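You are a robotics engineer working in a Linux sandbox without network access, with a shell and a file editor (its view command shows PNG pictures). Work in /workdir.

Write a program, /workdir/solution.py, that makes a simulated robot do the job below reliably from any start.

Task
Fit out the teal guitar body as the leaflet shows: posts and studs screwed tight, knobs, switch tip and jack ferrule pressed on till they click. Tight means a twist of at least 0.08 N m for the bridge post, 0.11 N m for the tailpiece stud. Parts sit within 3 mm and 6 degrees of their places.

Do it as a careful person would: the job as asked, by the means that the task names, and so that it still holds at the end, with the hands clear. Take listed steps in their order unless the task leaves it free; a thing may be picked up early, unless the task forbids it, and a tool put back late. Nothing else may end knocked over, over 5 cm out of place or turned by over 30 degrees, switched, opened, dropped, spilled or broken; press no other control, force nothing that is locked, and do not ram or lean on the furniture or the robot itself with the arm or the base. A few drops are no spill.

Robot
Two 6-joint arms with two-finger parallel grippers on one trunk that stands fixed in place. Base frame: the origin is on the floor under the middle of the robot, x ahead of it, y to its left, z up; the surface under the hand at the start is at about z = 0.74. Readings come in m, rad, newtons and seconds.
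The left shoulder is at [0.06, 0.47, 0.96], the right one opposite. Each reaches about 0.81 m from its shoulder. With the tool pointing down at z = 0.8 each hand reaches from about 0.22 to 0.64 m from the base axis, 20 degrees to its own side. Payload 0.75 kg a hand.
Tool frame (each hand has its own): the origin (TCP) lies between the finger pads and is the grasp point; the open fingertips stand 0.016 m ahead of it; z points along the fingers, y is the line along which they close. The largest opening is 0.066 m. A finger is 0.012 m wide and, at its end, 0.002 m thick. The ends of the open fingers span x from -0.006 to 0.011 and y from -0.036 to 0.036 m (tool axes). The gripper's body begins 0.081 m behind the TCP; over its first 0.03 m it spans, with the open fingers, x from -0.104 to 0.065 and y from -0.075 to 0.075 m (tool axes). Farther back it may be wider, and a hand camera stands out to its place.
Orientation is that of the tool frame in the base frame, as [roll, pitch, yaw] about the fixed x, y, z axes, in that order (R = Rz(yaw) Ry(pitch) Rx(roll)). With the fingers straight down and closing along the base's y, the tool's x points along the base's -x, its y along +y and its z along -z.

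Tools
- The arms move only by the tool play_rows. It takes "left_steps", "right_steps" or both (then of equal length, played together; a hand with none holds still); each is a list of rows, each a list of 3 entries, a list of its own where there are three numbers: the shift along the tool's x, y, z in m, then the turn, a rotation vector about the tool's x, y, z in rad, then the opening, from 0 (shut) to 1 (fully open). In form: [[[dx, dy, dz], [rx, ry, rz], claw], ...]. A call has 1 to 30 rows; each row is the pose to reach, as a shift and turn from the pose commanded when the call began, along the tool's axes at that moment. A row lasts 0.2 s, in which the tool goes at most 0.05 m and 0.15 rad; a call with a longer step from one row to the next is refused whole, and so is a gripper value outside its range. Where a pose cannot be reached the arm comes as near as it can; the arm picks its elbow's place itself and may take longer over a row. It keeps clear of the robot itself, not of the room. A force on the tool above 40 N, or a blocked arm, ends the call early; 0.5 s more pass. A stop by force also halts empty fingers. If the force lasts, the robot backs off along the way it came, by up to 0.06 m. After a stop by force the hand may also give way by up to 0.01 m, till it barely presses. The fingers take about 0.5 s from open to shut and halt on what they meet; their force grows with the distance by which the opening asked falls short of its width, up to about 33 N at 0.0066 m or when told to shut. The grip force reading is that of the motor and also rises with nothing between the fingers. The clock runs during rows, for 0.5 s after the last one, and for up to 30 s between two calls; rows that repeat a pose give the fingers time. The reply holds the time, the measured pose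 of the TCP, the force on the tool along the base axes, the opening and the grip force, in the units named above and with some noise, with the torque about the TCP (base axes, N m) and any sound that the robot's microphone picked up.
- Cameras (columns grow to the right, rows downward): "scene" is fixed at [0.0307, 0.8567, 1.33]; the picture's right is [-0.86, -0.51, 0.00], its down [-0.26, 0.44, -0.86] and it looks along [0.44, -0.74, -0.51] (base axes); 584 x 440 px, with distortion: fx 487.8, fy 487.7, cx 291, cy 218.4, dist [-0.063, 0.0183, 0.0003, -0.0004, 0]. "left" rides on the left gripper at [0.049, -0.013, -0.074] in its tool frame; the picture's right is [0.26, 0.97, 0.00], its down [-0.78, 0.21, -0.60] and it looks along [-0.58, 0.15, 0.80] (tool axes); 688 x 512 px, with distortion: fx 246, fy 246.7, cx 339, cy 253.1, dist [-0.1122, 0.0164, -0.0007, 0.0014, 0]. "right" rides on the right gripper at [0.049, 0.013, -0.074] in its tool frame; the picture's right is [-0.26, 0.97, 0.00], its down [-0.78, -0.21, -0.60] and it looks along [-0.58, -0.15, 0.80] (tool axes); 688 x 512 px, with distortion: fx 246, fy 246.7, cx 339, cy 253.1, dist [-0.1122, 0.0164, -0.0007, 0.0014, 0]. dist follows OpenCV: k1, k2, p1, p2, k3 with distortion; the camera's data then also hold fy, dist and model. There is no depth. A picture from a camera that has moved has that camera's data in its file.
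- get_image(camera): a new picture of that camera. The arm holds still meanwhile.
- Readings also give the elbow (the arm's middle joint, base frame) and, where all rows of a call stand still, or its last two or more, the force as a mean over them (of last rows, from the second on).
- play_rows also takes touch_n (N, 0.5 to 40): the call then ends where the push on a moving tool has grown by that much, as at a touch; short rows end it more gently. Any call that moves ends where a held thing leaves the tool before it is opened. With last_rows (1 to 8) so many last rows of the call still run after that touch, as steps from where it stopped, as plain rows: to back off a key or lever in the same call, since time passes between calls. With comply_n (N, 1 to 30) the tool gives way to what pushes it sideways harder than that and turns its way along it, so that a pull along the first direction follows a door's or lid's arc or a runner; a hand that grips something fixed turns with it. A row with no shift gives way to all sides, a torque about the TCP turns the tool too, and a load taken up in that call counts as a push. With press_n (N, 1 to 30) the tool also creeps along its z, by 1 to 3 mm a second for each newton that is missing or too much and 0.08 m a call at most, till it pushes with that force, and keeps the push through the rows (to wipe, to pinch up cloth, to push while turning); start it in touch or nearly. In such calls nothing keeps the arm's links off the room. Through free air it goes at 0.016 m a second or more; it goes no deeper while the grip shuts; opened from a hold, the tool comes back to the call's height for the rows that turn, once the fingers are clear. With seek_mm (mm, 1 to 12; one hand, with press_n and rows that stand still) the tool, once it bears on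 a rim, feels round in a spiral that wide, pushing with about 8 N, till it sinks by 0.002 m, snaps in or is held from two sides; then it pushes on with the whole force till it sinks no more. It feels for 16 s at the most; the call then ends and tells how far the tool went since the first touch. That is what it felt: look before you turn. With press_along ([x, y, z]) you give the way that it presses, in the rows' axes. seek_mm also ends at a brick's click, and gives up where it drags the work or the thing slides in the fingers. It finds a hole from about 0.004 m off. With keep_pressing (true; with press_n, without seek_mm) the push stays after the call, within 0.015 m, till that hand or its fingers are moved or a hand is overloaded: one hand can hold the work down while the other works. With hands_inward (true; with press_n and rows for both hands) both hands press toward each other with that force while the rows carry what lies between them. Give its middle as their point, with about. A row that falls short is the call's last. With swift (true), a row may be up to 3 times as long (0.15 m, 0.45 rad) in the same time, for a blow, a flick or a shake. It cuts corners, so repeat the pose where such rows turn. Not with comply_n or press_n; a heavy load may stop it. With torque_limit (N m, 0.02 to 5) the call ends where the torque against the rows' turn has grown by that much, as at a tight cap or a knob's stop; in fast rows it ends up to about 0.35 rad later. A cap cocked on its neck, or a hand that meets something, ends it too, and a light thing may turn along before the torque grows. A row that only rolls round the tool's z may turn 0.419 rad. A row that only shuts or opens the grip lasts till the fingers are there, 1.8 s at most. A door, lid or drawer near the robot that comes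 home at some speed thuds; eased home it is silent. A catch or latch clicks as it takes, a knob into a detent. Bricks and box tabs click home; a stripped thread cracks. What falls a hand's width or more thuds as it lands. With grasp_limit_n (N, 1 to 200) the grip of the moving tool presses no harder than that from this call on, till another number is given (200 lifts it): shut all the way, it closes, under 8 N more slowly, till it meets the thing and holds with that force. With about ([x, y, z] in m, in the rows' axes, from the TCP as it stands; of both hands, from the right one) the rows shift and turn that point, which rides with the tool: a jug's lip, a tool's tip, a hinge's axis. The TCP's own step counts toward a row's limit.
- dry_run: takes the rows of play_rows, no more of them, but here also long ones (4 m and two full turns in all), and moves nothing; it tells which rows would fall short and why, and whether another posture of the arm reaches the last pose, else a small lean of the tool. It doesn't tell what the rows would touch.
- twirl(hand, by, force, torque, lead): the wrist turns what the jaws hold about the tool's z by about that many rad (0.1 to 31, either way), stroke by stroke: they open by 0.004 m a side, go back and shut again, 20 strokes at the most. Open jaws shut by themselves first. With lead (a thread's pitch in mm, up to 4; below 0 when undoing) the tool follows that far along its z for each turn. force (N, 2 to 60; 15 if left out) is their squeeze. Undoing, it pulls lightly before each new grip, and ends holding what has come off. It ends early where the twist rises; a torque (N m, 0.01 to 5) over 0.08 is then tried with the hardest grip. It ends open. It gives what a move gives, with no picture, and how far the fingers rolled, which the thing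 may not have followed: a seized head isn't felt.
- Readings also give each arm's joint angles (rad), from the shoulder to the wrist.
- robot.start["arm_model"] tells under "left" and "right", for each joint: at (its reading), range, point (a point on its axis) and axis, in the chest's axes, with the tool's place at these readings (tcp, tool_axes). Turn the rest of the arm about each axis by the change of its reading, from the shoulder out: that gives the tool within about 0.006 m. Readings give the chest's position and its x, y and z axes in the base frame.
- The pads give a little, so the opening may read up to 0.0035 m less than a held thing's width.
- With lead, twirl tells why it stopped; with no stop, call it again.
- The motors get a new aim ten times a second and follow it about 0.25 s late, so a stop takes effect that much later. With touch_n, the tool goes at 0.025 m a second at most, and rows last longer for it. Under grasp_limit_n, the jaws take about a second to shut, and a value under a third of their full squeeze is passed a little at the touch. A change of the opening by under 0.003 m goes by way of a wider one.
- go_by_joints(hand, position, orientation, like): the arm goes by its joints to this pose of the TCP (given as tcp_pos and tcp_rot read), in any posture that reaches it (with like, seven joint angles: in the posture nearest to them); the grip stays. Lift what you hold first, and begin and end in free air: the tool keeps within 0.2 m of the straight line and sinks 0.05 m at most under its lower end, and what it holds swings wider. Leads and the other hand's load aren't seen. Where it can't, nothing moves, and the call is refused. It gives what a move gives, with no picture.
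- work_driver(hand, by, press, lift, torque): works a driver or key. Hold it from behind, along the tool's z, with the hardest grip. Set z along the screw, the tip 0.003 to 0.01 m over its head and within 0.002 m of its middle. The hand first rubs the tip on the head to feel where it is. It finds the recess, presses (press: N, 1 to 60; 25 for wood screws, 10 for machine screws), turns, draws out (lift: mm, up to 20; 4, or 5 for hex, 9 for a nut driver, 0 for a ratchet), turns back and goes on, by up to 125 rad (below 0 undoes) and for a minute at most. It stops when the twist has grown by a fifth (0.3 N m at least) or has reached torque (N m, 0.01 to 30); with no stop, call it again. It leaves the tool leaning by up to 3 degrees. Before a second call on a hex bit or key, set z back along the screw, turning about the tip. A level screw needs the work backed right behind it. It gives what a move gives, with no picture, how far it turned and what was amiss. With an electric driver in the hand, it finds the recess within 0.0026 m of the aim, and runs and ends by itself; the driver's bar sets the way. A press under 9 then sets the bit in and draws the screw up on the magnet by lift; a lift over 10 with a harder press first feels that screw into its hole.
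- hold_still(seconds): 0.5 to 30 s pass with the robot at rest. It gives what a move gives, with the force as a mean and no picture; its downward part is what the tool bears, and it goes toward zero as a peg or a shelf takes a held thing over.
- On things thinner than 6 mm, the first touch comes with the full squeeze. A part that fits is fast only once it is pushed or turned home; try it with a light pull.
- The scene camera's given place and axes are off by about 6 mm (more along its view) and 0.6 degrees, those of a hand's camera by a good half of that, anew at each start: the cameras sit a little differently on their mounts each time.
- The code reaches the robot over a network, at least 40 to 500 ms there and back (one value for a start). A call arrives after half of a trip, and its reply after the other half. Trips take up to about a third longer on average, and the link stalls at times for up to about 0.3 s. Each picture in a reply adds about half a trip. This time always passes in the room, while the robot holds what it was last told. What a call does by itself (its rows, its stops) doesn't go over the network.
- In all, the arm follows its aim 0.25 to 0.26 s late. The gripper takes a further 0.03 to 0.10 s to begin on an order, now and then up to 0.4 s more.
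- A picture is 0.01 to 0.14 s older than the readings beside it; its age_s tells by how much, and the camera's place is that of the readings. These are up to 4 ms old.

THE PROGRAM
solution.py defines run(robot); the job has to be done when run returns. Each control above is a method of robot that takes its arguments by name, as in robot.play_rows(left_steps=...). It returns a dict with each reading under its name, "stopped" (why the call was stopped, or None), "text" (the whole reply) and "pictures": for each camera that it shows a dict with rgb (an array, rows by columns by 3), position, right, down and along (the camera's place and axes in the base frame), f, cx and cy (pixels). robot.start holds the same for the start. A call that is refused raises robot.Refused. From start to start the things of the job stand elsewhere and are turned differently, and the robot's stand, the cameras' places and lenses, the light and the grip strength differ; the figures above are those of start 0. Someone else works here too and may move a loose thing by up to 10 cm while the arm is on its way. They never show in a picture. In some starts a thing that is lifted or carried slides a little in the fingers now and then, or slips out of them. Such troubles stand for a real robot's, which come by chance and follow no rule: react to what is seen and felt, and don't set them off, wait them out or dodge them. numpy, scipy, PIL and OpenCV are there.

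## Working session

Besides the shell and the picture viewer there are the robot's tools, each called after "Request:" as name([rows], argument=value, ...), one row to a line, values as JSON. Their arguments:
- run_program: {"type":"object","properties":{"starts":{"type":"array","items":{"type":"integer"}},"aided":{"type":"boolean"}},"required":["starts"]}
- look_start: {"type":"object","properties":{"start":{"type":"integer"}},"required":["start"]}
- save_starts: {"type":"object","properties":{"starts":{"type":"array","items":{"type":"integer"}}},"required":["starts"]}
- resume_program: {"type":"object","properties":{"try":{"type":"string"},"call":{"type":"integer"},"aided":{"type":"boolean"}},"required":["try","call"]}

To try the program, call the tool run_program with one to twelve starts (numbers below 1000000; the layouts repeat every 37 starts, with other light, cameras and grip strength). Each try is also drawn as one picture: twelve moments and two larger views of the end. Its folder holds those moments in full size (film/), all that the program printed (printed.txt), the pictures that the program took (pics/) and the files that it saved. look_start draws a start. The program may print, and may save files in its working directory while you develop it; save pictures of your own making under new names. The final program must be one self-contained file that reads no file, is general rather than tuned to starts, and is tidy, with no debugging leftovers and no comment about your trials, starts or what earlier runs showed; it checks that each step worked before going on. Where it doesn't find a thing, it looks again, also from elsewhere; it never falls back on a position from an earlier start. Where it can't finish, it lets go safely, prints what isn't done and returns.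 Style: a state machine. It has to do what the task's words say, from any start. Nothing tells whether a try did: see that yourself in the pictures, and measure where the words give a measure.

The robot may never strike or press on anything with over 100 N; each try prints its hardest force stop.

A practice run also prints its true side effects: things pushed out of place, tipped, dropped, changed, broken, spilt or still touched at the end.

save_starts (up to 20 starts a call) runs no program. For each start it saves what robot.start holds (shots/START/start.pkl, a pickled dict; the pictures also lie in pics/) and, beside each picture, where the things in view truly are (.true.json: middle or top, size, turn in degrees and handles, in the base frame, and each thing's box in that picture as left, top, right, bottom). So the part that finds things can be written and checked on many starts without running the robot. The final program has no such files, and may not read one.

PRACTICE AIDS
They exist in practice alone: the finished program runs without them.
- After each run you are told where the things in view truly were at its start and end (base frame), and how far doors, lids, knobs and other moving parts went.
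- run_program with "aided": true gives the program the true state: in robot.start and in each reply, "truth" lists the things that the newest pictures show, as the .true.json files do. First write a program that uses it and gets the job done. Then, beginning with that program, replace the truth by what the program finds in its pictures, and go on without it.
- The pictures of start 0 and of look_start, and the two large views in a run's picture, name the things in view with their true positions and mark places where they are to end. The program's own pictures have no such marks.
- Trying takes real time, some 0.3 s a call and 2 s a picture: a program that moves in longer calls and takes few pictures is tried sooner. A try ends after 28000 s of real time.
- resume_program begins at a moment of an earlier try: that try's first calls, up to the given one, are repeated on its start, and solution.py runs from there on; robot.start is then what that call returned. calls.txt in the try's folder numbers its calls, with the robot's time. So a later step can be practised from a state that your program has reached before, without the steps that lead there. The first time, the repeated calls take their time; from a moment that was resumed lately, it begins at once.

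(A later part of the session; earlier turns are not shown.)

Request:
run_program(starts=[24,25,26,27,28,29,30,31,32,33])

```text
start 24: the program ran to its end; ended at 2155 s after 1053 calls; force stops 0; side effects: none; picture: runs/029_start24/film.png
truly, at the start (base frame, m): neck pickup middle [0.489, -0.503, 0.752], turned -39.0 degrees; pickup ring middle [0.468, -0.262, 0.744], turned -89.0 degrees; bridge pickup middle [0.314, -0.335, 0.752], turned -136.0 degrees; pickup ring middle [0.715, -0.469, 0.744], turned 133.0 degrees; guitar bridge middle [0.365, -0.442, 0.746], turned -102.0 degrees; tailpiece middle [0.654, -0.236, 0.746], turned 14.0 degrees; white pickguard middle [0.562, 0.408, 0.758], turned -86.0 degrees; bridge post middle [0.384, -0.235, 0.754], turned 29.0 degrees; tailpiece stud middle [0.649, -0.362, 0.755], turned 107.0 degrees; bridge post middle [0.463, -0.431, 0.754], turned -24.0 degrees; tailpiece stud middle [0.67, -0.285, 0.749], turned -159.0 degrees; volume knob middle [0.321, 0.318, 0.747], turned 135.0 degrees; volume knob middle [0.672, 0.238, 0.747], turned 124.0 degrees; tone knob middle [0.405, 0.342, 0.747], turned 20.0 degrees; tone knob middle [0.717, 0.372, 0.747], turned -33.0 degrees; switch tip middle [0.388, 0.423, 0.749], turned -64.0 degrees
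truly, at the end (base frame, m): pickup ring middle [0.462, -0.059, 0.788], turned 90.0 degrees; guitar bridge middle [0.459, 0.079, 0.798], turned 91.0 degrees; white pickguard middle [0.388, -0.028, 0.785], turned -89.0 degrees; switch washer middle [0.483, 0.458, 0.757], turned -86.0 degrees; bridge post middle [0.423, 0.078, 0.788], turned 50.0 degrees; volume knob middle [0.672, 0.238, 0.747], turned 124.0 degrees; tone knob middle [0.717, 0.372, 0.747], turned -33.0 degrees; trim board middle [0.526, 0.405, 0.751], turned -86.0 degrees; stud block middle [0.573, -0.315, 0.749], turned -90.0 degrees; electric guitar body middle [0.455, 0.024, 0.77], turned -89.0 degrees
No jack ferrule was found.
Not done: the jack ferrule.
Not done: the switch washer.
Not done: the switch tip.
Not done: the black knob.
Not done: the black knob.
Not done: the amber knob.
Not done: the amber knob.

start 25: the program ran to its end; ended at 1681 s after 949 calls; force stops 0; side effects: none; picture: runs/029_start25/film.png
truly, at the start (base frame, m): neck pickup middle [0.744, -0.335, 0.752], turned 33.0 degrees; pickup ring middle [0.348, -0.288, 0.744], turned 88.0 degrees; bridge pickup middle [0.537, -0.498, 0.752], turned -63.0 degrees; pickup ring middle [0.47, -0.418, 0.744], turned -82.0 degrees; guitar bridge middle [0.334, -0.423, 0.746], turned -120.0 degrees; tailpiece middle [0.44, -0.543, 0.746], turned 179.0 degrees; white pickguard middle [0.573, 0.325, 0.758], turned -90.0 degrees; switch washer middle [0.498, 0.38, 0.757], turned -90.0 degrees; bridge post middle [0.291, -0.484, 0.754], turned 85.0 degrees; tailpiece stud middle [0.452, -0.305, 0.755], turned 150.0 degrees; bridge post middle [0.388, -0.395, 0.75], turned 11.0 degrees; tailpiece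 stud middle [0.382, -0.486, 0.755], turned 40.0 degrees; volume knob middle [0.397, 0.388, 0.747], turned -96.0 degrees; volume knob middle [0.351, 0.348, 0.747], turned 70.0 degrees; tone knob middle [0.312, 0.293, 0.747], turned 2.0 degrees; tone knob middle [0.401, 0.316, 0.747], turned 50.0 degrees
truly, at the end (base frame, m): neck pickup middle [0.464, -0.108, 0.782], turned 91.0 degrees; pickup ring middle [0.464, -0.021, 0.788], turned -89.0 degrees; bridge pickup middle [0.463, -0.022, 0.782], turned 91.0 degrees; pickup ring middle [0.465, -0.108, 0.788], turned -89.0 degrees; guitar bridge middle [0.461, 0.03, 0.798], turned 91.0 degrees; tailpiece middle [0.46, 0.077, 0.79], turned 91.0 degrees; white pickguard middle [0.391, -0.077, 0.785], turned -89.0 degrees; switch washer middle [0.55, -0.156, 0.785], turned -37.0 degrees; tailpiece stud middle [0.501, 0.079, 0.788], turned -145.0 degrees; bridge post middle [0.424, 0.029, 0.788], turned 9.0 degrees; tailpiece stud middle [0.42, 0.077, 0.788], turned 123.0 degrees; volume knob middle [0.331, 0.065, 0.794], turned -139.0 degrees; volume knob middle [0.371, 0.035, 0.794], turned 41.0 degrees; tone knob middle [0.375, 0.108, 0.794], turned -12.0 degrees; tone knob middle [0.335, 0.126, 0.794], turned 20.0 degrees; switch tip middle [0.549, -0.156, 0.799], turned -136.0 degrees

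start 26: the program ran to its end; ended at 1378 s after 762 calls; force stops 0; side effects: none; picture: runs/029_start26/film.png
truly, at the start (base frame, m): neck pickup middle [0.517, -0.449, 0.752], turned -179.0 degrees; pickup ring middle [0.644, -0.21, 0.744], turned 74.0 degrees; bridge pickup middle [0.322, -0.341, 0.752], turned -2.0 degrees; pickup ring middle [0.344, -0.446, 0.744], turned -58.0 degrees; guitar bridge middle [0.254, -0.304, 0.746], turned -5.0 degrees; tailpiece middle [0.313, -0.222, 0.746], turned 155.0 degrees; white pickguard middle [0.523, 0.425, 0.758], turned -90.0 degrees; switch washer middle [0.448, 0.48, 0.757], turned -90.0 degrees; bridge post middle [0.384, -0.25, 0.754], turned -93.0 degrees; tailpiece stud middle [0.428, -0.326, 0.755], turned -176.0 degrees; bridge post middle [0.449, -0.383, 0.754], turned -7.0 degrees; tailpiece stud middle [0.6, -0.372, 0.755], turned -99.0 degrees; volume knob middle [0.376, 0.417, 0.747], turned -49.0 degrees; volume knob middle [0.337, 0.567, 0.747], turned 157.0 degrees; tone knob middle [0.248, 0.34, 0.747], turned -140.0 degrees; tone knob middle [0.313, 0.347, 0.747], turned 84.0 degrees
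truly, at the end (base frame, m): neck pickup middle [0.412, -0.009, 0.782], turned 91.0 degrees; pickup ring middle [0.412, 0.078, 0.788], turned 91.0 degrees; bridge pickup middle [0.412, 0.078, 0.782], turned 91.0 degrees; pickup ring middle [0.412, -0.009, 0.788], turned 91.0 degrees; guitar bridge middle [0.41, 0.13, 0.798], turned 91.0 degrees; tailpiece middle [0.41, 0.178, 0.79], turned -90.0 degrees; white pickguard middle [0.339, 0.024, 0.785], turned -89.0 degrees; switch washer middle [0.496, -0.057, 0.785], turned 158.0 degrees; bridge post middle [0.448, 0.13, 0.788], turned -55.0 degrees; tailpiece stud middle [0.451, 0.178, 0.788], turned -96.0 degrees; bridge post middle [0.374, 0.13, 0.788], turned 61.0 degrees; tailpiece stud middle [0.369, 0.177, 0.788], turned -5.0 degrees; volume knob middle [0.321, 0.136, 0.794], turned -78.0 degrees; volume knob middle [0.281, 0.166, 0.794], turned 83.0 degrees; tone knob middle [0.285, 0.227, 0.794], turned -154.0 degrees; tone knob middle [0.325, 0.209, 0.794], turned 69.0 degrees

start 27: the program ran to its end; ended at 2019 s after 1025 calls; force stops 0; side effects: none; picture: runs/029_start27/film.png
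truly, at the start (base frame, m): neck pickup middle [0.33, -0.268, 0.752], turned -79.0 degrees; pickup ring middle [0.463, -0.251, 0.744], turned -103.0 degrees; bridge pickup middle [0.391, -0.355, 0.752], turned 93.0 degrees; pickup ring middle [0.686, -0.371, 0.744], turned -65.0 degrees; guitar bridge middle [0.488, -0.324, 0.746], turned 73.0 degrees; tailpiece middle [0.464, -0.511, 0.746], turned -102.0 degrees; white pickguard middle [0.575, 0.384, 0.758], turned -88.0 degrees; switch washer middle [0.498, 0.437, 0.757], turned -88.0 degrees; bridge post middle [0.494, -0.39, 0.754], turned 40.0 degrees; tailpiece stud middle [0.312, -0.379, 0.755], turned -5.0 degrees; bridge post middle [0.378, -0.454, 0.754], turned -51.0 degrees; tailpiece stud middle [0.45, -0.255, 0.755], turned 153.0 degrees; volume knob middle [0.42, 0.362, 0.747], turned 154.0 degrees; volume knob middle [0.292, 0.371, 0.747], turned -167.0 degrees; tone knob middle [0.337, 0.324, 0.747], turned -146.0 degrees; tone knob middle [0.408, 0.431, 0.747], turned 171.0 degrees
truly, at the end (base frame, m): pickup ring middle [0.463, -0.059, 0.788], turned -90.0 degrees; guitar bridge middle [0.462, 0.078, 0.798], turned -90.0 degrees; tailpiece middle [0.461, 0.127, 0.79], turned 90.0 degrees; white pickguard middle [0.39, -0.027, 0.785], turned -90.0 degrees; bridge post middle [0.425, 0.079, 0.788], turned 65.0 degrees; tailpiece stud middle [0.421, 0.127, 0.788], turned -134.0 degrees; volume knob middle [0.42, 0.362, 0.747], turned 154.0 degrees; volume knob middle [0.292, 0.371, 0.747], turned -167.0 degrees; tone knob middle [0.337, 0.324, 0.747], turned -146.0 degrees; jack ferrule middle [0.823, 0.337, 0.748], turned -146.0 degrees; stud block middle [0.573, -0.315, 0.749], turned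 -90.0 degrees; electric guitar body middle [0.457, 0.025, 0.77], turned -90.0 degrees
The jack ferrule could not be brought to its place.
Not done: the jack ferrule.
Not done: the switch washer.
Not done: the switch tip.
Not done: the black knob.
Not done: the black knob.
Not done: the amber knob.
Not done: the amber knob.

start 28: the program ran to its end; ended at 1685 s after 913 calls; force stops 0; side effects: none; picture: runs/029_start28/film.png
truly, at the start (base frame, m): neck pickup middle [0.308, -0.155, 0.752], turned -90.0 degrees; pickup ring middle [0.56, -0.373, 0.744], turned -76.0 degrees; bridge pickup middle [0.329, -0.247, 0.752], turned 23.0 degrees; pickup ring middle [0.434, -0.176, 0.744], turned -95.0 degrees; guitar bridge middle [0.241, -0.176, 0.746], turned -8.0 degrees; tailpiece middle [0.412, -0.425, 0.746], turned -81.0 degrees; white pickguard middle [0.528, 0.477, 0.758], turned -90.0 degrees; switch washer middle [0.452, 0.532, 0.757], turned -90.0 degrees; bridge post middle [0.431, -0.241, 0.754], turned 171.0 degrees; tailpiece stud middle [0.597, -0.111, 0.755], turned 170.0 degrees; bridge post middle [0.407, -0.298, 0.754], turned 7.0 degrees; tailpiece stud middle [0.285, -0.381, 0.755], turned 167.0 degrees; volume knob middle [0.513, 0.594, 0.747], turned 146.0 degrees; volume knob middle [0.284, 0.383, 0.747], turned -65.0 degrees; tone knob middle [0.376, 0.536, 0.747], turned 81.0 degrees; tone knob middle [0.704, 0.46, 0.747], turned 70.0 degrees
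truly, at the end (base frame, m): neck pickup middle [0.406, 0.039, 0.782], turned 89.0 degrees; pickup ring middle [0.407, 0.039, 0.788], turned 89.0 degrees; bridge pickup middle [0.408, 0.124, 0.782], turned 90.0 degrees; pickup ring middle [0.408, 0.123, 0.788], turned 89.0 degrees; guitar bridge middle [0.407, 0.177, 0.798], turned -91.0 degrees; tailpiece middle [0.407, 0.225, 0.79], turned 89.0 degrees; white pickguard middle [0.334, 0.072, 0.785], turned -90.0 degrees; switch washer middle [0.49, -0.012, 0.785], turned 157.0 degrees; bridge post middle [0.445, 0.176, 0.788], turned -127.0 degrees; tailpiece stud middle [0.449, 0.224, 0.788], turned -134.0 degrees; bridge post middle [0.371, 0.177, 0.788], turned -79.0 degrees; volume knob middle [0.278, 0.215, 0.794], turned 85.0 degrees; volume knob middle [0.318, 0.185, 0.794], turned -81.0 degrees; tone knob middle [0.323, 0.257, 0.794], turned 20.0 degrees; tone knob middle [0.284, 0.276, 0.794], turned 113.0 degrees; switch tip middle [0.49, -0.012, 0.8], turned -20.0 degrees

start 29: the program ran to its end; ended at 1526 s after 778 calls; force stops 0; side effects: none; picture: runs/029_start29/film.png
truly, at the start (base frame, m): neck pickup middle [0.362, -0.17, 0.752], turned 93.0 degrees; pickup ring middle [0.435, -0.384, 0.744], turned 77.0 degrees; bridge pickup middle [0.721, -0.213, 0.752], turned 56.0 degrees; pickup ring middle [0.474, -0.239, 0.744], turned -98.0 degrees; guitar bridge middle [0.349, -0.27, 0.746], turned 147.0 degrees; tailpiece middle [0.525, -0.38, 0.746], turned -2.0 degrees; white pickguard middle [0.551, 0.475, 0.758], turned -87.0 degrees; switch washer middle [0.473, 0.526, 0.757], turned -87.0 degrees; bridge post middle [0.432, -0.232, 0.762], turned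 -76.0 degrees; tailpiece stud middle [0.445, -0.312, 0.755], turned 34.0 degrees; bridge post middle [0.289, -0.142, 0.754], turned 180.0 degrees; tailpiece stud middle [0.64, -0.218, 0.755], turned 81.0 degrees; volume knob middle [0.316, 0.438, 0.747], turned 153.0 degrees; volume knob middle [0.357, 0.549, 0.747], turned 27.0 degrees; tone knob middle [0.406, 0.404, 0.747], turned -104.0 degrees; tone knob middle [0.734, 0.387, 0.747], turned 100.0 degrees
truly, at the end (base frame, m): neck pickup middle [0.461, 0.043, 0.782], turned -89.0 degrees; pickup ring middle [0.461, 0.043, 0.788], turned -89.0 degrees; bridge pickup middle [0.459, 0.128, 0.782], turned -89.0 degrees; pickup ring middle [0.459, 0.129, 0.788], turned 91.0 degrees; guitar bridge middle [0.458, 0.181, 0.798], turned -89.0 degrees; tailpiece middle [0.458, 0.229, 0.79], turned 90.0 degrees; white pickguard middle [0.388, 0.074, 0.785], turned -89.0 degrees; switch washer middle [0.546, -0.006, 0.785], turned -67.0 degrees; bridge post middle [0.422, 0.18, 0.788], turned -24.0 degrees; tailpiece stud middle [0.417, 0.228, 0.788], turned 129.0 degrees; bridge post middle [0.496, 0.181, 0.788], turned 170.0 degrees; tailpiece stud middle [0.499, 0.23, 0.788], turned 160.0 degrees; volume knob middle [0.369, 0.187, 0.794], turned 109.0 degrees; volume knob middle [0.328, 0.216, 0.794], turned -32.0 degrees; tone knob middle [0.373, 0.26, 0.794], turned -118.0 degrees; tone knob middle [0.332, 0.277, 0.794], turned 13.0 degrees

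start 30: the program ran to its end; ended at 1612 s after 743 calls; force stops 0; side effects: none; picture: runs/029_start30/film.png
truly, at the start (base frame, m): neck pickup middle [0.312, -0.242, 0.752], turned -89.0 degrees; pickup ring middle [0.425, -0.475, 0.744], turned 147.0 degrees; bridge pickup middle [0.359, -0.315, 0.752], turned -127.0 degrees; pickup ring middle [0.472, -0.304, 0.744], turned 93.0 degrees; guitar bridge middle [0.344, -0.426, 0.746], turned 18.0 degrees; tailpiece middle [0.704, -0.223, 0.746], turned -114.0 degrees; white pickguard middle [0.58, 0.406, 0.758], turned -89.0 degrees; switch washer middle [0.504, 0.46, 0.757], turned -89.0 degrees; bridge post middle [0.469, -0.332, 0.754], turned -121.0 degrees; tailpiece stud middle [0.287, -0.323, 0.755], turned -8.0 degrees; bridge post middle [0.696, -0.301, 0.754], turned -132.0 degrees; tailpiece stud middle [0.461, -0.224, 0.755], turned 127.0 degrees; volume knob middle [0.429, 0.407, 0.747], turned -47.0 degrees; volume knob middle [0.443, 0.295, 0.747], turned 73.0 degrees; tone knob middle [0.345, 0.475, 0.747], turned 179.0 degrees; tone knob middle [0.3, 0.319, 0.747], turned 98.0 degrees
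truly, at the end (base frame, m): neck pickup middle [0.463, -0.059, 0.782], turned -89.0 degrees; pickup ring middle [0.464, -0.058, 0.788], turned 90.0 degrees; bridge pickup middle [0.461, 0.026, 0.782], turned 90.0 degrees; pickup ring middle [0.462, 0.026, 0.788], turned -90.0 degrees; guitar bridge middle [0.461, 0.08, 0.798], turned -90.0 degrees; tailpiece middle [0.461, 0.127, 0.79], turned 90.0 degrees; white pickguard middle [0.39, -0.027, 0.785], turned -90.0 degrees; switch washer middle [0.547, -0.108, 0.785], turned -172.0 degrees; tailpiece stud middle [0.421, 0.127, 0.788], turned 63.0 degrees; bridge post middle [0.425, 0.079, 0.788], turned -75.0 degrees; tailpiece stud middle [0.503, 0.127, 0.788], turned -150.0 degrees; volume knob middle [0.332, 0.115, 0.794], turned -91.0 degrees; volume knob middle [0.372, 0.086, 0.794], turned 59.0 degrees; tone knob middle [0.336, 0.176, 0.794], turned 135.0 degrees; tone knob middle [0.376, 0.159, 0.794], turned 83.0 degrees; switch tip middle [0.547, -0.108, 0.8], turned 143.0 degrees

start 31: the program ran to its end; ended at 1641 s after 901 calls; force stops 0; side effects: none; picture: runs/029_start31/film.png
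truly, at the start (base frame, m): neck pickup middle [0.733, -0.288, 0.752], turned 33.0 degrees; pickup ring middle [0.44, -0.424, 0.744], turned 10.0 degrees; bridge pickup middle [0.331, -0.327, 0.752], turned -83.0 degrees; pickup ring middle [0.339, -0.251, 0.744], turned -111.0 degrees; guitar bridge middle [0.338, -0.414, 0.746], turned 164.0 degrees; tailpiece middle [0.685, -0.441, 0.746], turned -132.0 degrees; white pickguard middle [0.528, 0.361, 0.758], turned -100.0 degrees; switch washer middle [0.464, 0.428, 0.757], turned -100.0 degrees; bridge post middle [0.449, -0.336, 0.75], turned -159.0 degrees; tailpiece stud middle [0.497, -0.227, 0.755], turned -169.0 degrees; bridge post middle [0.426, -0.247, 0.754], turned 124.0 degrees; tailpiece stud middle [0.421, -0.297, 0.755], turned -67.0 degrees; volume knob middle [0.616, 0.528, 0.747], turned 3.0 degrees; volume knob middle [0.617, 0.296, 0.747], turned 71.0 degrees; tone knob middle [0.318, 0.425, 0.747], turned 77.0 degrees; tone knob middle [0.475, 0.543, 0.747], turned -176.0 degrees
truly, at the end (base frame, m): neck pickup middle [0.462, -0.059, 0.782], turned 91.0 degrees; pickup ring middle [0.463, -0.058, 0.788], turned 91.0 degrees; bridge pickup middle [0.461, 0.027, 0.782], turned 91.0 degrees; pickup ring middle [0.461, 0.027, 0.788], turned 91.0 degrees; guitar bridge middle [0.461, 0.079, 0.798], turned 91.0 degrees; tailpiece middle [0.46, 0.127, 0.79], turned 91.0 degrees; white pickguard middle [0.39, -0.027, 0.785], turned -89.0 degrees; switch washer middle [0.547, -0.108, 0.785], turned -127.0 degrees; bridge post middle [0.424, 0.079, 0.788], turned -37.0 degrees; tailpiece stud middle [0.502, 0.128, 0.788], turned -104.0 degrees; bridge post middle [0.498, 0.08, 0.788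], turned 179.0 degrees; tailpiece stud middle [0.42, 0.127, 0.788], turned 55.0 degrees; volume knob middle [0.331, 0.115, 0.794], turned -56.0 degrees; volume knob middle [0.371, 0.085, 0.794], turned 27.0 degrees; tone knob middle [0.376, 0.158, 0.794], turned 47.0 degrees; tone knob middle [0.335, 0.176, 0.794], turned 124.0 degrees

start 32: the program ran to its end; ended at 746 s after 345 calls; force stops 0; side effects: none; picture: runs/029_start32/film.png
truly, at the start (base frame, m): neck pickup middle [0.5, -0.461, 0.752], turned -120.0 degrees; pickup ring middle [0.459, -0.248, 0.744], turned -103.0 degrees; bridge pickup middle [0.382, -0.354, 0.752], turned -3.0 degrees; pickup ring middle [0.48, -0.33, 0.744], turned -94.0 degrees; guitar bridge middle [0.393, -0.46, 0.746], turned -9.0 degrees; tailpiece middle [0.708, -0.396, 0.746], turned 8.0 degrees; white pickguard middle [0.573, 0.375, 0.758], turned -90.0 degrees; switch washer middle [0.498, 0.43, 0.757], turned -90.0 degrees; bridge post middle [0.321, -0.26, 0.754], turned 96.0 degrees; tailpiece stud middle [0.285, -0.385, 0.755], turned 172.0 degrees; bridge post middle [0.702, -0.268, 0.754], turned 147.0 degrees; tailpiece stud middle [0.319, -0.324, 0.755], turned -88.0 degrees; volume knob middle [0.363, 0.451, 0.747], turned 132.0 degrees; volume knob middle [0.401, 0.513, 0.747], turned 28.0 degrees; tone knob middle [0.408, 0.336, 0.747], turned -80.0 degrees; tone knob middle [0.306, 0.367, 0.747], turned 82.0 degrees
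truly, at the end (base frame, m): neck pickup middle [0.5, -0.461, 0.752], turned -120.0 degrees; pickup ring middle [0.459, -0.248, 0.744], turned -103.0 degrees; bridge pickup middle [0.382, -0.354, 0.752], turned -3.0 degrees; pickup ring middle [0.48, -0.33, 0.744], turned -94.0 degrees; guitar bridge middle [0.393, -0.46, 0.746], turned -9.0 degrees; tailpiece middle [0.708, -0.396, 0.746], turned 8.0 degrees; white pickguard middle [0.573, 0.375, 0.758], turned -90.0 degrees; bridge post middle [0.5, 0.078, 0.788], turned 133.0 degrees; tailpiece stud middle [0.285, -0.385, 0.755], turned 172.0 degrees; bridge post middle [0.426, 0.078, 0.788], turned -59.0 degrees; tailpiece stud middle [0.319, -0.324, 0.755], turned -88.0 degrees; volume knob middle [0.363, 0.451, 0.747], turned 132.0 degrees; volume knob middle [0.401, 0.513, 0.747], turned 28.0 degrees; tone knob middle [0.408, 0.336, 0.747], turned -80.0 degrees; tone knob middle [0.306, 0.367, 0.747], turned 82.0 degrees; switch tip middle [0.398, 0.291, 0.749], turned 36.0 degrees
The tailpiece could not be brought to its place.
Not done: the tailpiece.
Not done: the tailpiece stud.
Not done: the tailpiece stud.
Not done: the bridge.
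Not done: the black pickup.
Not done: the silver pickup.
Not done: the pickup ring.
Not done: the pickup ring.
Not done: the pickguard.
Not done: the jack ferrule.
Not done: the switch washer.
Not done: the switch tip.
Not done: the black knob.
Not done: the black knob.
Not done: the amber knob.
Not done: the amber knob.

start 33: the program ran to its end; ended at 1619 s after 820 calls; force stops 0; side effects: none; picture: runs/029_start33/film.png
truly, at the start (base frame, m): neck pickup middle [0.323, -0.195, 0.752], turned -82.0 degrees; pickup ring middle [0.686, -0.275, 0.744], turned 38.0 degrees; bridge pickup middle [0.447, -0.457, 0.752], turned -135.0 degrees; pickup ring middle [0.366, -0.343, 0.744], turned -177.0 degrees; guitar bridge middle [0.291, -0.338, 0.746], turned 3.0 degrees; tailpiece middle [0.604, -0.406, 0.746], turned 61.0 degrees; white pickguard middle [0.573, 0.425, 0.758], turned -90.0 degrees; switch washer middle [0.498, 0.48, 0.757], turned -90.0 degrees; bridge post middle [0.401, -0.183, 0.754], turned -154.0 degrees; tailpiece stud middle [0.402, -0.233, 0.755], turned 33.0 degrees; bridge post middle [0.43, -0.35, 0.754], turned 134.0 degrees; tailpiece stud middle [0.284, -0.256, 0.755], turned 94.0 degrees; volume knob middle [0.424, 0.569, 0.747], turned -128.0 degrees; volume knob middle [0.306, 0.338, 0.747], turned 85.0 degrees; tone knob middle [0.437, 0.403, 0.747], turned -15.0 degrees; tone knob middle [0.363, 0.577, 0.747], turned -15.0 degrees
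truly, at the end (base frame, m): neck pickup middle [0.463, -0.009, 0.782], turned 90.0 degrees; pickup ring middle [0.461, 0.077, 0.788], turned 90.0 degrees; bridge pickup middle [0.462, 0.077, 0.782], turned 90.0 degrees; pickup ring middle [0.463, -0.009, 0.788], turned -90.0 degrees; guitar bridge middle [0.461, 0.129, 0.798], turned -90.0 degrees; tailpiece middle [0.461, 0.177, 0.79], turned -90.0 degrees; white pickguard middle [0.389, 0.024, 0.785], turned -90.0 degrees; switch washer middle [0.547, -0.059, 0.785], turned -114.0 degrees; bridge post middle [0.499, 0.129, 0.788], turned -102.0 degrees; tailpiece stud middle [0.503, 0.177, 0.788], turned 114.0 degrees; bridge post middle [0.425, 0.129, 0.788], turned -168.0 degrees; tailpiece stud middle [0.421, 0.177, 0.788], turned 153.0 degrees; volume knob middle [0.332, 0.166, 0.794], turned 172.0 degrees; volume knob middle [0.372, 0.136, 0.794], turned 70.0 degrees; tone knob middle [0.377, 0.209, 0.794], turned -44.0 degrees; tone knob middle [0.337, 0.227, 0.794], turned -75.0 degrees
```

```bash
cd /workdir; ls runs/029_start32 ; ls runs/029_start32/pics | wc -l; head -5 runs/029_start32/calls.txt | cut -c1-400; sed -n 560,1130p solution.py
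```

```text
calls.txt
film
film.png
pics
printed.txt
solution.py
116
1 1.9 s go_by_joints
2 3.9 s go_by_joints
3 4.3 s get_image
4 6.4 s go_by_joints
5 6.8 s get_image
    """Lays the white margin of the leaflet onto the shots."""
    pairs = [((y, 9), (y, 0), (-12 * MM, 0, 0)) for y in range(-200, 201, 16)]
    pairs += [((side * 203, up), (side * 226, up), 0) for side in (1, -1) for up in range(10, 290, 14)]
    points = np.array([(on_leaflet(*inner), on_leaflet(*outer) + off) for inner, outer, off in pairs]).reshape(-1, 3)
    whiteness = [shot.image[..., 0] - 3 * norm(shot.image[..., 1:], axis=2) for shot in shots]
    maps = [(shot, np.clip(white - 100, -60, 60) * shot.free) for shot, white in zip(shots, whiteness)]
    return cover(maps, points, np.tile([1, -1], len(pairs)), frame((body[0, 3] + 0.25, body[1, 3], TABLE)))


def search_body(shot, guess, pivot):
    """Fits the body to a shot whose camera is known only roughly."""
    start, best, dice = cover_teal(shot, guess), Fit(guess), np.random.default_rng(0)
    for attempt in range(16):
        scatter = dice.normal(size=6) * (4 * MM, 4 * MM, 10 * MM, 0.04, 0.04, 0.02) * min(attempt, 1)
        rough = fit_shape([shot], BODY, twisted(start, scatter), looseness(20, 6), (16, 16, 12, 9, 6, 6, 4, 3))
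        fit = fit_shape([shot], BODY, rough.pose, looseness(20, 6), (3, 2, 1.5), pivot)
        best = max(best, fit, key=lambda each: each.support)
        if best.support > 0.78:
            break
    return best


BODY = BodyShape()


# ---------------------------------------------------------------- calibration

class Calibration:
    """A Kalman filter over the body's place and the errors of both arms.

    An arm's errors are its joints' offsets, the twist of its base, the twist of its hand,
    the stretch of its two long links and the give of its forearm.
    """

    ARM = np.array([25, 6, 7, 50, 45, 45, 1.5, 1.5, 0.5, 4, 4, 1, 0.3, 0.3, 0.9, 2, 2, 2, 2.5, 2.5, 40]) * 1e-3
    BODY = np.array([0.1, 0.1, 0.0002, 0.3])
    UNMODELLED = np.diag(np.repeat([0.25 * MM, 0.001], 3) ** 2)
    PLACES = {"left": slice(4, 25), "right": slice(25, 46)}

    def __init__(self, body):
        self.state = np.r_[body[:3, 3], yaw_of(body), np.zeros(42)]
        self.spread = np.diag(np.r_[self.BODY, self.ARM, self.ARM] ** 2)

    def body(self, state=None):
        state = self.state if state is None else state
        return frame(state[:3], rot_z(state[3]))

    def true_pose(self, arm, read, state=None):
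        errors = (self.state if state is None else state)[self.PLACES[arm.name]]
        q = arm.linkage.joints(read)
        tool, points, axes = arm.linkage.chain(q)
        offsets = errors[:6] + np.eye(6)[3] * errors[20] * np.cross(tool[:3, 3] - points[3], axes[3])[2]
        pose = twisted(arm.linkage.tool(q + offsets) @ inverse(tool) @ read, errors[6:12], points[0])
        pose = shifted(pose, errors[18:20] @ np.diff(points[1:4], axis=0))
        return pose @ frame(errors[12:15], rot(errors[15:18]))

    def read_pose(self, arm, true):
        read = true
        for _ in range(5):
            read = read @ inverse(self.true_pose(arm, read)) @ true
        return read

    def misfit(self, arm, read, seen, state):
        """The twist from the modelled tool to the tool that sees the body so, and its slopes."""
        def twist(values):
            return twist_between(self.true_pose(arm, read, values), self.body(values) @ inverse(seen))
        here = twist(state)
        return here, np.array([twist(state + step) - here for step in np.eye(len(state)) * 1e-6]).T / 1e-6

    def doubt(self, arm, read):
        """The covariance of the body's pose against the tool, about the tool's origin."""
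        seen = inverse(self.true_pose(arm, read)) @ self.body()
        slopes = self.misfit(arm, read, seen, self.state)[1]
        return slopes @ self.spread @ slopes.T + self.UNMODELLED

    def learn(self, arm, read, seen, information):
        """Takes in the body's pose as it was seen in the tool's frame."""
        noise, state = 3 * np.linalg.inv(information + looseness(100, 30)) + self.UNMODELLED, self.state
        for _ in range(3):
            misfit, slopes = self.misfit(arm, read, seen, state)
            gain = self.spread @ slopes.T @ np.linalg.inv(slopes @ self.spread @ slopes.T + noise)
            state = self.state - gain @ (misfit + slopes @ (self.state - state))
        kept = np.eye(len(state)) - gain @ slopes
        self.state, self.spread = state, kept @ self.spread @ kept.T + gain @ noise @ gain.T
        self.spread[self.PLACES[arm.name], self.PLACES[arm.name]] += np.diag((0.004 * self.ARM) ** 2)

    def loosen_body(self, distance):
        self.spread[:4, :4] += np.diag(np.array([1, 1, 0, 5]) * distance) ** 2


# ---------------------------------------------------------------- the parts

@dataclass
class Grip:
    """Where the fingertips go on a part (mm), its width there, and the heading of the tool's x."""
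    point: tuple
    width: float
    heading: float = 0.0
    cost: float = 0.0
    seats: bool = True          # whether the part can be seated when held so


@dataclass(eq=False)
class Kind:
    name: str
    shape: Shape
    face: float                 # the height in mm of the level edges by which it is spotted
    period: float               # the turn after which it looks the same; 0 for a round part
    grips: list
    support: float              # the share of its edges that a clear sighting confirms
    light: tuple = (0, 9)       # the range of its brightness against its surroundings
    yellow: tuple = (-9, 9)     # the range of its yellowness
    shelf: float = TABLE        # the height on which it is laid out
    squeeze: float = 200        # the hardest grip in N; a thin part would spring from a full one
    waists: tuple = ()          # the heights and widths in mm by which a stepped part can be gripped when it lies

    @cached_property
    def height(self):
        return self.shape.corners[:, 2].max()

    @cached_property
    def radius(self):
        return norm(self.shape.corners[:, :2], axis=1).max()

    @cached_property
    def middle(self):
        return UP * self.height / 2

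    @cached_property
    def filling(self):
        """Points all through the solid."""
        corners = self.shape.corners
        points = np.random.default_rng(0).uniform(corners.min(0), corners.max(0), (1500, 3))
        return points[self.shape.holds(points, -0.4)][:250]

    @cached_property
    def cloud(self):
        """Points on the edges and within, close enough that no pin fits between them."""
        points = np.r_[self.shape.corners, self.shape.table[:, :3], self.filling]
        return points[np.unique(points // (4 * MM), axis=0, return_index=True)[1]]

    @cached_property
    def turns(self):
        """The turns that leave it as it was."""
        return np.array([spun(angle) for angle in np.arange(0, 2 * np.pi - 1e-6, self.period or np.pi / 12)])

    def attitudes(self):
        """Turns that bring each of its distinct sides to the top."""
        for tilt in np.radians(np.arange(0, 181, 15)):
            count = 2 * round(np.sin(tilt) * self.period / np.radians(30))
            for turn in np.linspace(0, self.period, max(1, count), endpoint=False):
                yield rot_y(tilt) @ rot_z(turn)


def pickup_shape(dot_weight):
    shape = Shape().box((37.6, 69.6), (0, 24), weights=(0.4, 0.4, 0)).loop(rectangle((36.4, 67.8)), 24.8)
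    for x in (-9, 9):
        for y in np.arange(-2.5, 3) * 10.3:
            shape.circle(2.35, 25, (x, y), dot_weight)
    return shape


def ring_shape():
    shape, outside, window = Shape(), rectangle((46.7, 89.7)), rectangle((39.2, 71.2))
    for side in (1, -1):
        shape.box((3.75, 89.7), (0, 8), (side * 21.475, 0), (0, 0, 0))
        shape.box((46.7, 9.25), (0, 8), (0, side * 40.225), (0, 0, 0))
    for corner in outside:
        shape.line((*corner, 0), (*corner, 8), 0.4)
    return shape.loop(outside, 8).loop(outside, 0, 0.4).loop(window, 8).loop(window, 0, 0.4)


def bridge_shape():
    shape = Shape().box((12.9, 91.2), (0, 9.9), weights=(0.3, 0.3, 1))
    for k in np.arange(-2.5, 3):
        shape.box((5.7, 8.9), (9.9, 11), (1.4 * k, 10.25 * k), (0.4, 0, 0.2))
        shape.box((1.5, 6), (11, 13), (1.4 * k, 10.25 * k), (0, 0, 0))
    return shape.circle(3.2, 9.9, (0, 37), 2).circle(3.2, 9.9, (0, -37), 2)


def tailpiece_shape():
    shape = Shape().box((16.8, 101.7), (0, 4.1), weights=(1, 1, 0.7))
    shape.box((17.5, 58), (4.1, 9.3), weights=(0.2, 0.3, 0.5)).box((13, 54), (9.3, 11.5), weights=(0, 0, 0))
    return shape.circle(4.9, 4.1, (0, 41)).circle(4.9, 4.1, (0, -41))


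def guard_shape():
    outline = [(-72.1, 23.7), (-75.6, 3.6), (-76.9, -6.3), (-76, -12.6), (-72.9, -18.2), (-66.3, -21.5), (-57.1, -21.8),
               (-47.1, -19.7), (-37.2, -17.3), (-25.7, -16), (-14.2, -15.5), (-2.8, -16.1), (8.6, -17.4), (20.1, -19.7),
               (31.5, -22), (42.9, -23.5), (54.3, -24.1), (64.3, -22.9), (70.3, -20.1), (74.9, -15.6), (77.3, -9.1),
               (77.3, -2.1), (74.6, 7.7), (68.3, 23.7)]
    shape = Shape(spacing=2).box((154, 47.5), (0, 2.9), weights=(0, 0, 0)).loop(outline, 3, change=BRIGHTER)
    return shape.circle(2.6, 3, (-55, 2.5), 2).circle(2.6, 3, (55, -2.5), 2)


def knob_shape():
    shape = Shape().cone((12.3, 11.45), (0, 14.2), weights=(0.7, 1, 0.8)).circle(3.2, 0, weight=2)
    return shape.cone(7.6, (14.2, 15.3), weights=(0, 0, 1))


def post_shape():
    shape = Shape().cone(3.8, (0, 11.5), weights=(0.2, 0.5, 0)).cone(9.6, (11.5, 18.6), weights=(0.2, 0.3, 1))
    return shape.cone(2.2, (18.6, 29.1), weights=(0, 0.7, 0.7))


def stud_shape():
    shape = Shape().cone(3.9, (0, 16.6), weights=(0.5, 1, 0))
    return shape.cone(8.4, (16.6, 30.7), weights=(1, 1, 0)).circle(8.2, 30.8)


def ferrule_shape():
    shape = Shape().cone(6, (0, 11.3), weights=(0.2, 0.3, 0))
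    return shape.cone(9.6, (11.3, 20), weights=(0.2, 0.3, 1)).circle(2.9, 20, change=DARKER)


class TipShape(Shape):
    """A cone under a dome."""

    RADIUS, CENTRE = 5.4, 13 * UP

    def __init__(self):
        super().__init__()
        self.cone((4.3, self.RADIUS), (0, 13), weights=(1, 1, 0)).cone((self.RADIUS, 2), (13, 18), weights=(0, 0, 0))

    def outlines(self, eye):
        sight = (eye / MM - self.CENTRE) / norm(eye / MM - self.CENTRE)
        normals = around(1, 24)[:, :2] @ np.linalg.svd(sight[None])[2][1:]
        normals = self.RADIUS * normals[normals[:, 2] > -0.2]
        return super().outlines(eye) + [self.rows(self.CENTRE + normals, np.cross(sight, normals) * np.pi / 12, 1)]


def washer_shape():
    return Shape().cone(16.7, (0, 1.6), weights=(0.2, 0, 1)).circle(6.4, 1.6)


def rack_shape():
    shape = Shape(spacing=3).box((34, 170), (0, 20), weights=(0.3, 0, 0.4))
    for y in (-66, -22, 22, 66):
        shape.circle(4.2, 20, (0, y), 2, DARKER)
    return shape


def tray_shape():
    """The tray with its holders, in the frame of the pickguard that lies on it."""
    shape = Shape().box((172, 142), (-17, -11), (0, -40)).box((11, 64), (-11, 0), (-36, -2))
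    shape.box((11, 64), (-11, 0), (36, -2)).cone(12, (-11, 3), (53, -80))
    return shape.cone(4, (-11, 5), (0, -80)).cone(9, (-11, -1), (-58, -80))


def bar_grips(width, z, offset):
    return [Grip((0, y, z), width, np.pi / 2, abs(y) / 20) for y in (0, -offset, offset)]


SILVERY, GOLDEN = (-9, 0.17), (0.33, 9)
POST = Kind("bridge post", post_shape(), 18.6, 0, [Grip((0, 0, 12.5), 19)], 0.75, yellow=SILVERY,
            waists=((15, 19), (4, 7.6)))
STUD = Kind("tailpiece stud", stud_shape(), 31, 0, [Grip((0, 0, 20), 17)], 0.75, yellow=GOLDEN,
            waists=((23.5, 17), (7, 7.8)))
FERRULE = Kind("jack ferrule", ferrule_shape(), 20, 0, [Grip((0, 0, 16), 20)], 0.75, yellow=SILVERY,
               waists=((15.5, 20), (4, 12)))
TIP = Kind("switch tip", TipShape(), 13, 0, [Grip((0, 0, 6), 10)], 0.72, (0.75, 9), (-9, 0.35))
VOLUME_KNOB = Kind("amber knob", knob_shape(), 14.75, 0, [Grip((0, 0, 4), 24)], 0.75, yellow=GOLDEN)
TONE_KNOB = Kind("black knob", knob_shape(), 14.75, 0, [Grip((0, 0, 4), 24)], 0.75, (0, 0.8), (-9, 0.25))
WASHER = Kind("switch washer", washer_shape(), 1.6, 0, [Grip((0, 0, -1.3), 33)], 0.8, (0.95, 9),
              shelf=TABLE + 16 * MM, squeeze=7.5)
GUARD = Kind("pickguard", guard_shape(), 3, 2 * np.pi, [Grip((-12, 4, -0.6), 39, turn) for turn in (0, np.pi)], 0.8,
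             shelf=TABLE + 17 * MM)
BLACK_PICKUP = Kind("black pickup", pickup_shape(0.6), 25, np.pi, bar_grips(38, 17.5, 22), 0.65, (0, 0.6))
SILVER_PICKUP = Kind("silver pickup", pickup_shape(0.1), 25, np.pi, bar_grips(38, 17.5, 22), 0.6, (0.7, 9), SILVERY)
RING = Kind("pickup ring", ring_shape(), 8, np.pi,
            bar_grips(47, 2, 30) + [Grip((0, y, 2), 9, 0, 2, False) for y in (-40.3, 40.3)], 0.8, (0.85, 9))
BRIDGE = Kind("bridge", bridge_shape(), 9.9, np.pi, bar_grips(14, 2.5, 24), 0.75, yellow=(-9, 0.3))
TAILPIECE = Kind("tailpiece", tailpiece_shape(), 4.1, np.pi, bar_grips(18, 2.5, 20), 0.7, yellow=GOLDEN)
RACK = Kind("rack", rack_shape(), 20, np.pi, [], 0.7)
TRAY = tray_shape()


class Fixing(Enum):
    LAID = auto()       # it only lies in its place
    GUIDED = auto()     # it slides into or over something
    PRESSED = auto()
    SCREWED = auto()


@dataclass
class Thread:
    """The height (mm) of a screw's base where the thread begins, the twist (N m) that is tight, and how to turn it."""
    start: float
    torque: float
    grip: Grip
    pitch: float = 1.25


@dataclass(eq=False)
class Step:
    """A part's place on the body, and the heights (mm) of its base where it meets its seat and when it is home."""
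    kind: Kind
    at: tuple
    entry: float
    home: float
    fixing: Fixing
    thread: Thread = None

    @property
    def leeway(self):
        """How many mm over its home a part may seem to stand that is in its seat but not fast yet."""
        return 2.7 + (self.thread.start - self.home if self.thread else 5 * (self.fixing is Fixing.PRESSED))

    def seat(self, height=None):
        return frame(np.array([*self.at, self.home if height is None else height]) * MM)

    def standing(self, pose):
        """How many mm over its home the part stands at a pose in the body's frame; infinite if it is off its seat."""
        kind = self.kind
        x, y, z = (apply(pose, kind.middle) - apply(self.seat(), kind.middle)) / MM
        turn = abs(wrapped(yaw_of(pose), kind.period)) if kind.period else 0
        return z if np.hypot(x, y) < 2.6 and tilt_of(pose) < 0.1 and turn < 0.06 and z > -4 else np.inf


LEAFLET = [
    *(Step(POST, at, 0, -11.2, Fixing.SCREWED, Thread(-6, 0.08, Grip((0, 0, 14.2), 20))) for at in POST_HOLES),
    Step(TAILPIECE, np.mean(STUD_HOLES, 0), 0, 0, Fixing.LAID),
    *(Step(STUD, at, 4.6, -11.8, Fixing.SCREWED, Thread(-4, 0.11, Grip((0, 0, 26.5), 17))) for at in STUD_HOLES),
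    Step(BRIDGE, np.mean(POST_HOLES, 0), 17.6, 6.7, Fixing.GUIDED),
    Step(BLACK_PICKUP, CAVITIES[0], 0, -15, Fixing.GUIDED),
    Step(SILVER_PICKUP, CAVITIES[1], 0, -15, Fixing.GUIDED),
    *(Step(RING, at, 9.5, 0, Fixing.GUIDED) for at in CAVITIES),
    Step(GUARD, np.mean(GUARD_PINS, 0), 5.9, 0, Fixing.GUIDED),
    Step(FERRULE, JACK_HOLE, 0, -11.5, Fixing.PRESSED),
    Step(WASHER, SWITCH, 3.9, 0, Fixing.GUIDED),
    Step(TIP, SWITCH, 14.5, 5.7, Fixing.PRESSED),
    *(Step(TONE_KNOB, at, 11.5, 2.3, Fixing.PRESSED) for at in TONE_POTS),
    *(Step(VOLUME_KNOB, at, 11.5, 2.3, Fixing.PRESSED) for at in VOLUME_POTS),
]


# ---------------------------------------------------------------- spotting parts

class Patch:
    """A level rectangle of the room as a raster whose cells are a whole number of mm wide."""

    def __init__(self, low, high, coarseness=1):
        self.low, self.coarseness, self.cell = np.array(low, float), coarseness, coarseness * MM
        self.size = tuple(cv2.getOptimalDFTSize(round(n)) for n in (np.array(high) - low) / self.cell)

    def spectrum(self, shots, height):
        """The transform of the edges on which the shots agree at a height, as complex numbers of doubled direction."""
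        fine = np.moveaxis(np.indices(np.multiply(self.size, self.coarseness)), 0, -1) - (self.coarseness - 1) / 2
        points = np.dstack([self.low + fine * MM, np.full(fine.shape[:2], height)]).astype(np.float32)
        total, weights = 0, 3.0
        for shot in shots:
            pixels, sight = shot.project(points), shot.camera[:3, 3] - points
            seen = cv2.erode(shot.shows(pixels).astype(np.uint8), np.ones((3, 3)))
            weight = seen * (sight[..., 2] / (sight ** 2).sum(2)) ** 4
            image = cv2.GaussianBlur(sample(shot.image, pixels), (0, 0), 0.7)
            edges = ((cv2.Sobel(image, -1, 0, 1) / 8 + 1j * cv2.Sobel(image, -1, 1, 0) / 8) ** 2).sum(2)
            total = total + weight * edges / (abs(edges) + cv2.GaussianBlur(abs(edges), (0, 0), 2) + 4.0 ** 2)
            weights = weights + weight
        edges = (total / weights).reshape(self.size[0], self.coarseness, self.size[1], -1).mean((1, 3))
        return fft2((edges - 0.8 * gaussian_filter(edges, 4)).astype(np.complex64))

    def matches(self, spectra, points, tangents, weights, span):
        """For each turn of some edges, as seen from above, the map of how well they match."""
        for yaw in np.arange(0, span + 1e-6, 2.5 * self.cell / norm(points[:, :2], axis=1).max()):
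            cells = (points @ rot_z(yaw).T / self.cell).round().astype(int)
            normals = (tangents[:, 1] - 1j * tangents[:, 0]) * np.exp(1j * yaw)
            template = np.zeros(self.size, np.complex64)
            np.add.at(template, (cells[:, 0], cells[:, 1]), weights * normals ** 2 / (abs(normals) + 1e-9))
            template /= np.maximum(abs(template), self.cell)
            yield yaw, ifft2(spectra * fft2(template / abs(template).sum() ** 0.6).conj()).real

    def peaks(self, scores, count):
        """The cells and places of the highest peaks of a map."""
        cells = np.argwhere((scores == cv2.dilate(scores, np.ones((13, 13)))) & (scores > 0.1))
        cells = sorted(map(tuple, cells), key=lambda cell: -scores[cell])[:count]
        return [(cell, self.low + np.array(cell) * self.cell) for cell in cells]


def spot_upright(shots, patch, kind, floor):
    """The likeliest poses of parts of a kind that stand upright on a floor."""
    table = kind.shape.edges(UP)
    weights = table[:, 9] * (abs(table[:, 2] / MM - kind.face) < 0.6)
    spectrum = patch.spectrum(shots, floor + kind.face * MM)
    best, yaws = np.zeros(patch.size, np.float32), np.zeros(patch.size)
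    for yaw, scores in patch.matches(spectrum, table[:, :3], table[:, 3:6], weights, kind.period):
        yaws[scores > best], best = yaw, np.maximum(best, scores)
    return [frame((*place, floor), rot_z(yaws[cell])) for cell, place in patch.peaks(best, 4 if kind.period else 8)]


def spot_fallen(shots, kind, relief):
    """Likely poses of a part that may lie anyhow, best first. Its looks from all sides are matched to each shot."""
    coarseness = int(1 + kind.radius / 0.035)
    views = [(shot, Patch(shot.camera[:2, 3] - (0.09, 0.12), shot.camera[:2, 3] + (0.15, 0.12), coarseness), level)
             for shot in shots for level in np.linspace(TABLE, FACE, 3) + kind.height / 2]
    spectra, guesses = np.array([patch.spectrum([shot], level) for shot, patch, level in views]), []
    for attitude in kind.attitudes():
        table = kind.shape.evened().edges(kind.middle + attitude[2])
        points, tangents = (table[:, :3] - kind.middle) @ attitude.T, table[:, 3:6] @ attitude.T
        best, yaws = np.zeros(spectra.shape, np.float32), np.zeros(spectra.shape, np.float32)
        for yaw, scores in views[0][1].matches(spectra, points, tangents, table[:, 9], 2 * np.pi):
            yaws[scores > best], best = yaw, np.maximum(best, scores)
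        for (shot, patch, level), scores, turns in zip(views, best, yaws):
            for cell, place in patch.peaks(scores, 2):
                sight = (shot.camera[:3, 3] - (*place, level)) / norm(shot.camera[:3, 3] - (*place, level))
                axes = rot(np.cross(UP, sight)) @ rot_z(turns[cell]) @ attitude
                pose = frame((*place, level), axes) @ frame(-kind.middle)
                shifts = np.arange(-16, 17, 2)[:, None] * MM * sight
                lowest = np.argmax(relief.buries(apply(pose, kind.filling) + shifts[:, None]) < 0.05)
                if lowest:
                    guesses.append((scores[cell], shifted(pose, shifts[lowest])))
    return [pose for _, pose in sorted(guesses, key=lambda guess: -guess[0])]


def colours_at(shots, points):
    """The colours of some points in the shots that show them, and one grey in case that none does."""
    colours = [sample(shot.image, pixels)[shot.shows(pixels)] for shot in shots for pixels in [shot.project(points)]]
    return np.concatenate([*colours, [(128, 0, 0)]]) + (1, 0, 0)


def colour_misfit(shots, kind, pose):
    """How far the colour at a pose lies outside the ranges of a kind, even with the places left out that glare."""
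    outer = kind.filling[norm(kind.filling[:, :2], axis=1) > (0 if kind.period else 0.7 * kind.radius)]
    colours = colours_at(shots, apply(pose, outer))
    dull = colours[colours[:, 0] <= max(215, np.percentile(colours[:, 0], 15))]
    beside = np.median(colours_at(shots, pose[:3, 3] + around(kind.radius + 15 * MM))[:, 0])
    light, _, yellow = np.array([np.median(some, axis=0) for some in (colours, dull)]).T
    return min(sum(abs(value - np.clip(value, *limits))
                   for value, limits in ((light / beside, kind.light), (yellow / light, kind.yellow))))


# ---------------------------------------------------------------- the arms

DOWN = np.diag([-1.0, 1, -1])
PAD_END = np.array([FINGER_OFFSET, 0, FINGERTIP])


class Arm:
    """Moves one hand through true poses and takes its pictures."""

    STIFFNESS = np.array([600, 290, 280, 250, 110, 35.0])
    LONGEST = 0.6

    def __init__(self, robot, readings, calibration, name):
        self.robot, self.readings, self.calibration, self.name = robot, readings, calibration, name
        self.side = 1 if name == "left" else -1
        shoulder = np.add(readings["chest position"], readings["arm_model"][name]["point"][1])
        self.linkage = Linkage(shoulder.round(3))
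        self.command, self.opening, self.clicked = self.read(), FULL_GAP, False
        self.mount = inverse(self.read()) @ camera_of(readings["pictures"][name])

    def reading(self, what):
        return np.array(self.readings[f"{self.name}_{what}"], float)

    def read(self):
        return frame(self.reading("tcp_pos"), Rotation.from_euler("xyz", self.reading("tcp_rot")).as_matrix())

    @property
    def pose(self):
        return self.calibration.true_pose(self, self.read())

    @property
    def gap(self):
        return float(self.reading("finger_gap"))

    def joints(self, pose=None):
        """The joint angles as they read now, or as they would read at a true pose."""
        if pose is None:
            return self.linkage.joints(self.read())
        wrist = self.linkage.wrist(pose)
        pose = shifted(pose, wrist * (1, 1, 0) * min(0, self.LONGEST / norm(wrist) - 1))
        return self.linkage.joints(self.calibration.read_pose(self, pose))

    def strain(self, poses):
        """How awkward poses are for the arm; infinite where they are out of its range."""
        q, stretch = self.linkage.joints(poses), self.linkage.stretch(poses)
        shares = np.maximum(0, [(stretch - 0.57) / 0.026, (0.24 - stretch) / 0.08, (abs(q[..., 3]) - 1.2) / 1.2,
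                                (0.6 - q[..., 4]) / 0.3, (q[..., 4] - 1.85) / 0.22, (abs(q[..., 5]) - 2.3) / 0.58])
        costs = (shares ** 2 + 8 * shares ** 12).sum(0) + 0.1 * abs(q[..., 5])
        stooping = np.maximum(0, q[..., 1] - 1.17) / 0.012
        return np.where(shares.max(0) < 1, costs + stooping ** 2, np.inf)

    def over(self, point, yaw=None, lean=0.0):
        """The pose that points down at a point, leaning away from the shoulder."""
        x, y, _ = point - self.linkage.shoulder
        outward, yaw = np.arctan2(y, x), -0.26 * self.side if yaw is None else yaw
        return frame(point, rot_z(outward) @ rot_y(-lean) @ rot_z(yaw - outward) @ DOWN)

    def call(self, control, **arguments):
        reply = getattr(self.robot, control)(**arguments)
        self.readings.update(reply)
        heard = str(reply.get("heard"))
        self.clicked = (self.clicked or "snap" in heard) and heard.rfind("pop") <= heard.rfind("snap")
        return reply

    def picture(self):
        return Shot(self.robot.get_image(camera=self.name)["pictures"][self.name])

    def look(self):
        shot, pose = self.picture(), self.pose
        shot.camera = pose @ self.mount
        return without_hand(shot, pose, self.gap)

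    def find_mount(self):
        """Finds the camera's place on the hand from the outline of the open fingers."""
        shot = self.picture()
        shot.camera = self.mount
        fit = fit_shape([shot], finger_shape(self.gap), np.eye(4), looseness(5, 0.22),
                        (30, 20, 12, 7, 4, 2, 1.5), self.mount[:3, 3])
        if fit.support > 0.85:
            self.mount = inverse(fit.pose) @ self.mount
        return fit.support > 0.85

    def lags(self, q):
        """By how much an aim must lead each joint: against its weight, and against its friction."""
        tool, points, _ = self.linkage.chain(q)
        reach, forearm = norm((points[3] + tool[:3, 3] - 2 * points[0])[:2]) / 2, norm((points[3] - points[2])[:2])
        return (np.array([0, -0.04 * reach, -0.03 * forearm, 0, 0, 0]),
                np.array([0.0015, 0.003 + 0.021 * reach, 0.005, 0.002, 0.002, 0.002]))

    def aim(self, pose, push=0.0, sinking=1):
        """The command with which the hand sinks (or rises) to a pose and bears down there with a force."""
        q = self.joints(pose)
        weight, friction = self.lags(q)
        give = push * self.linkage.jacobian(q)[2] / self.STIFFNESS
        return self.linkage.tool(q + weight + sinking * friction * np.eye(6)[1] - give)

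    def play(self, commands, **options):
        """Leads the command through the given ones; tells whether it got to the end."""
        for first in range(0, len(commands), 30):
            steps, claw = inverse(self.command) @ np.array(commands[first:first + 30]), self.opening / FULL_GAP
            rows = [[step[:3, 3].tolist(), rot_vector(step[:3, :3]).tolist(), claw] for step in steps]
            reply = self.call("play_rows", **{f"{self.name}_steps": rows}, **options)
            if reply["stopped"] or "out of reach" in reply["text"]:
                self.jump(self.aim(self.pose, sinking=0))
                return False
            self.command = commands[first + len(steps) - 1]
        return True

    def slide(self, *commands, step=30 * MM, **options):
        """Leads the command along straight lines."""
        rows = []
        for start, end in zip((self.command, *commands), commands):
            twist = twist_between(start, end)
            count = int(max(norm(twist[:3]) / step, norm(twist[3:]) / 0.145)) + 1
            rows += [twisted(start, twist * k / count) for k in range(1, count)] + [end]
        return self.play(rows, **options)

    def miss(self, pose, point=PAD_END):
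        """The twist that is left from the tool to a pose, taken at a point of the tool."""
        return twist_between(self.pose @ frame(point), pose @ frame(point))

    def rise(self, by, step=12 * MM, way=UP):
        """Takes up the shoulder's slack and goes up."""
        return self.slide(*(self.aim(shifted(self.pose, way * height), sinking=-1) for height in (0, by)), step=step)

    def jump(self, command):
        """Sets the command outright. Rows only ever add to it, and after a stop it is not known exactly."""
        q, s = self.linkage.joints(command), -self.side
        try:
            done = not self.call("go_by_joints", hand=self.name, position=command[:3, 3].tolist(),
                                 orientation=Rotation.from_matrix(command[:3, :3]).as_euler("xyz").tolist(),
                                 like=[s * q[0], q[1], 0.0, q[2], s * q[3], q[4], s * q[5]])["stopped"]
        except self.robot.Refused:
            done = False
        self.command = command if done else self.aim(self.pose, sinking=0)
        return done

    def swing(self, pose):
        """Goes by the joints, through free air."""
        goal = self.joints(pose)
        weight, friction = self.lags(goal)
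```

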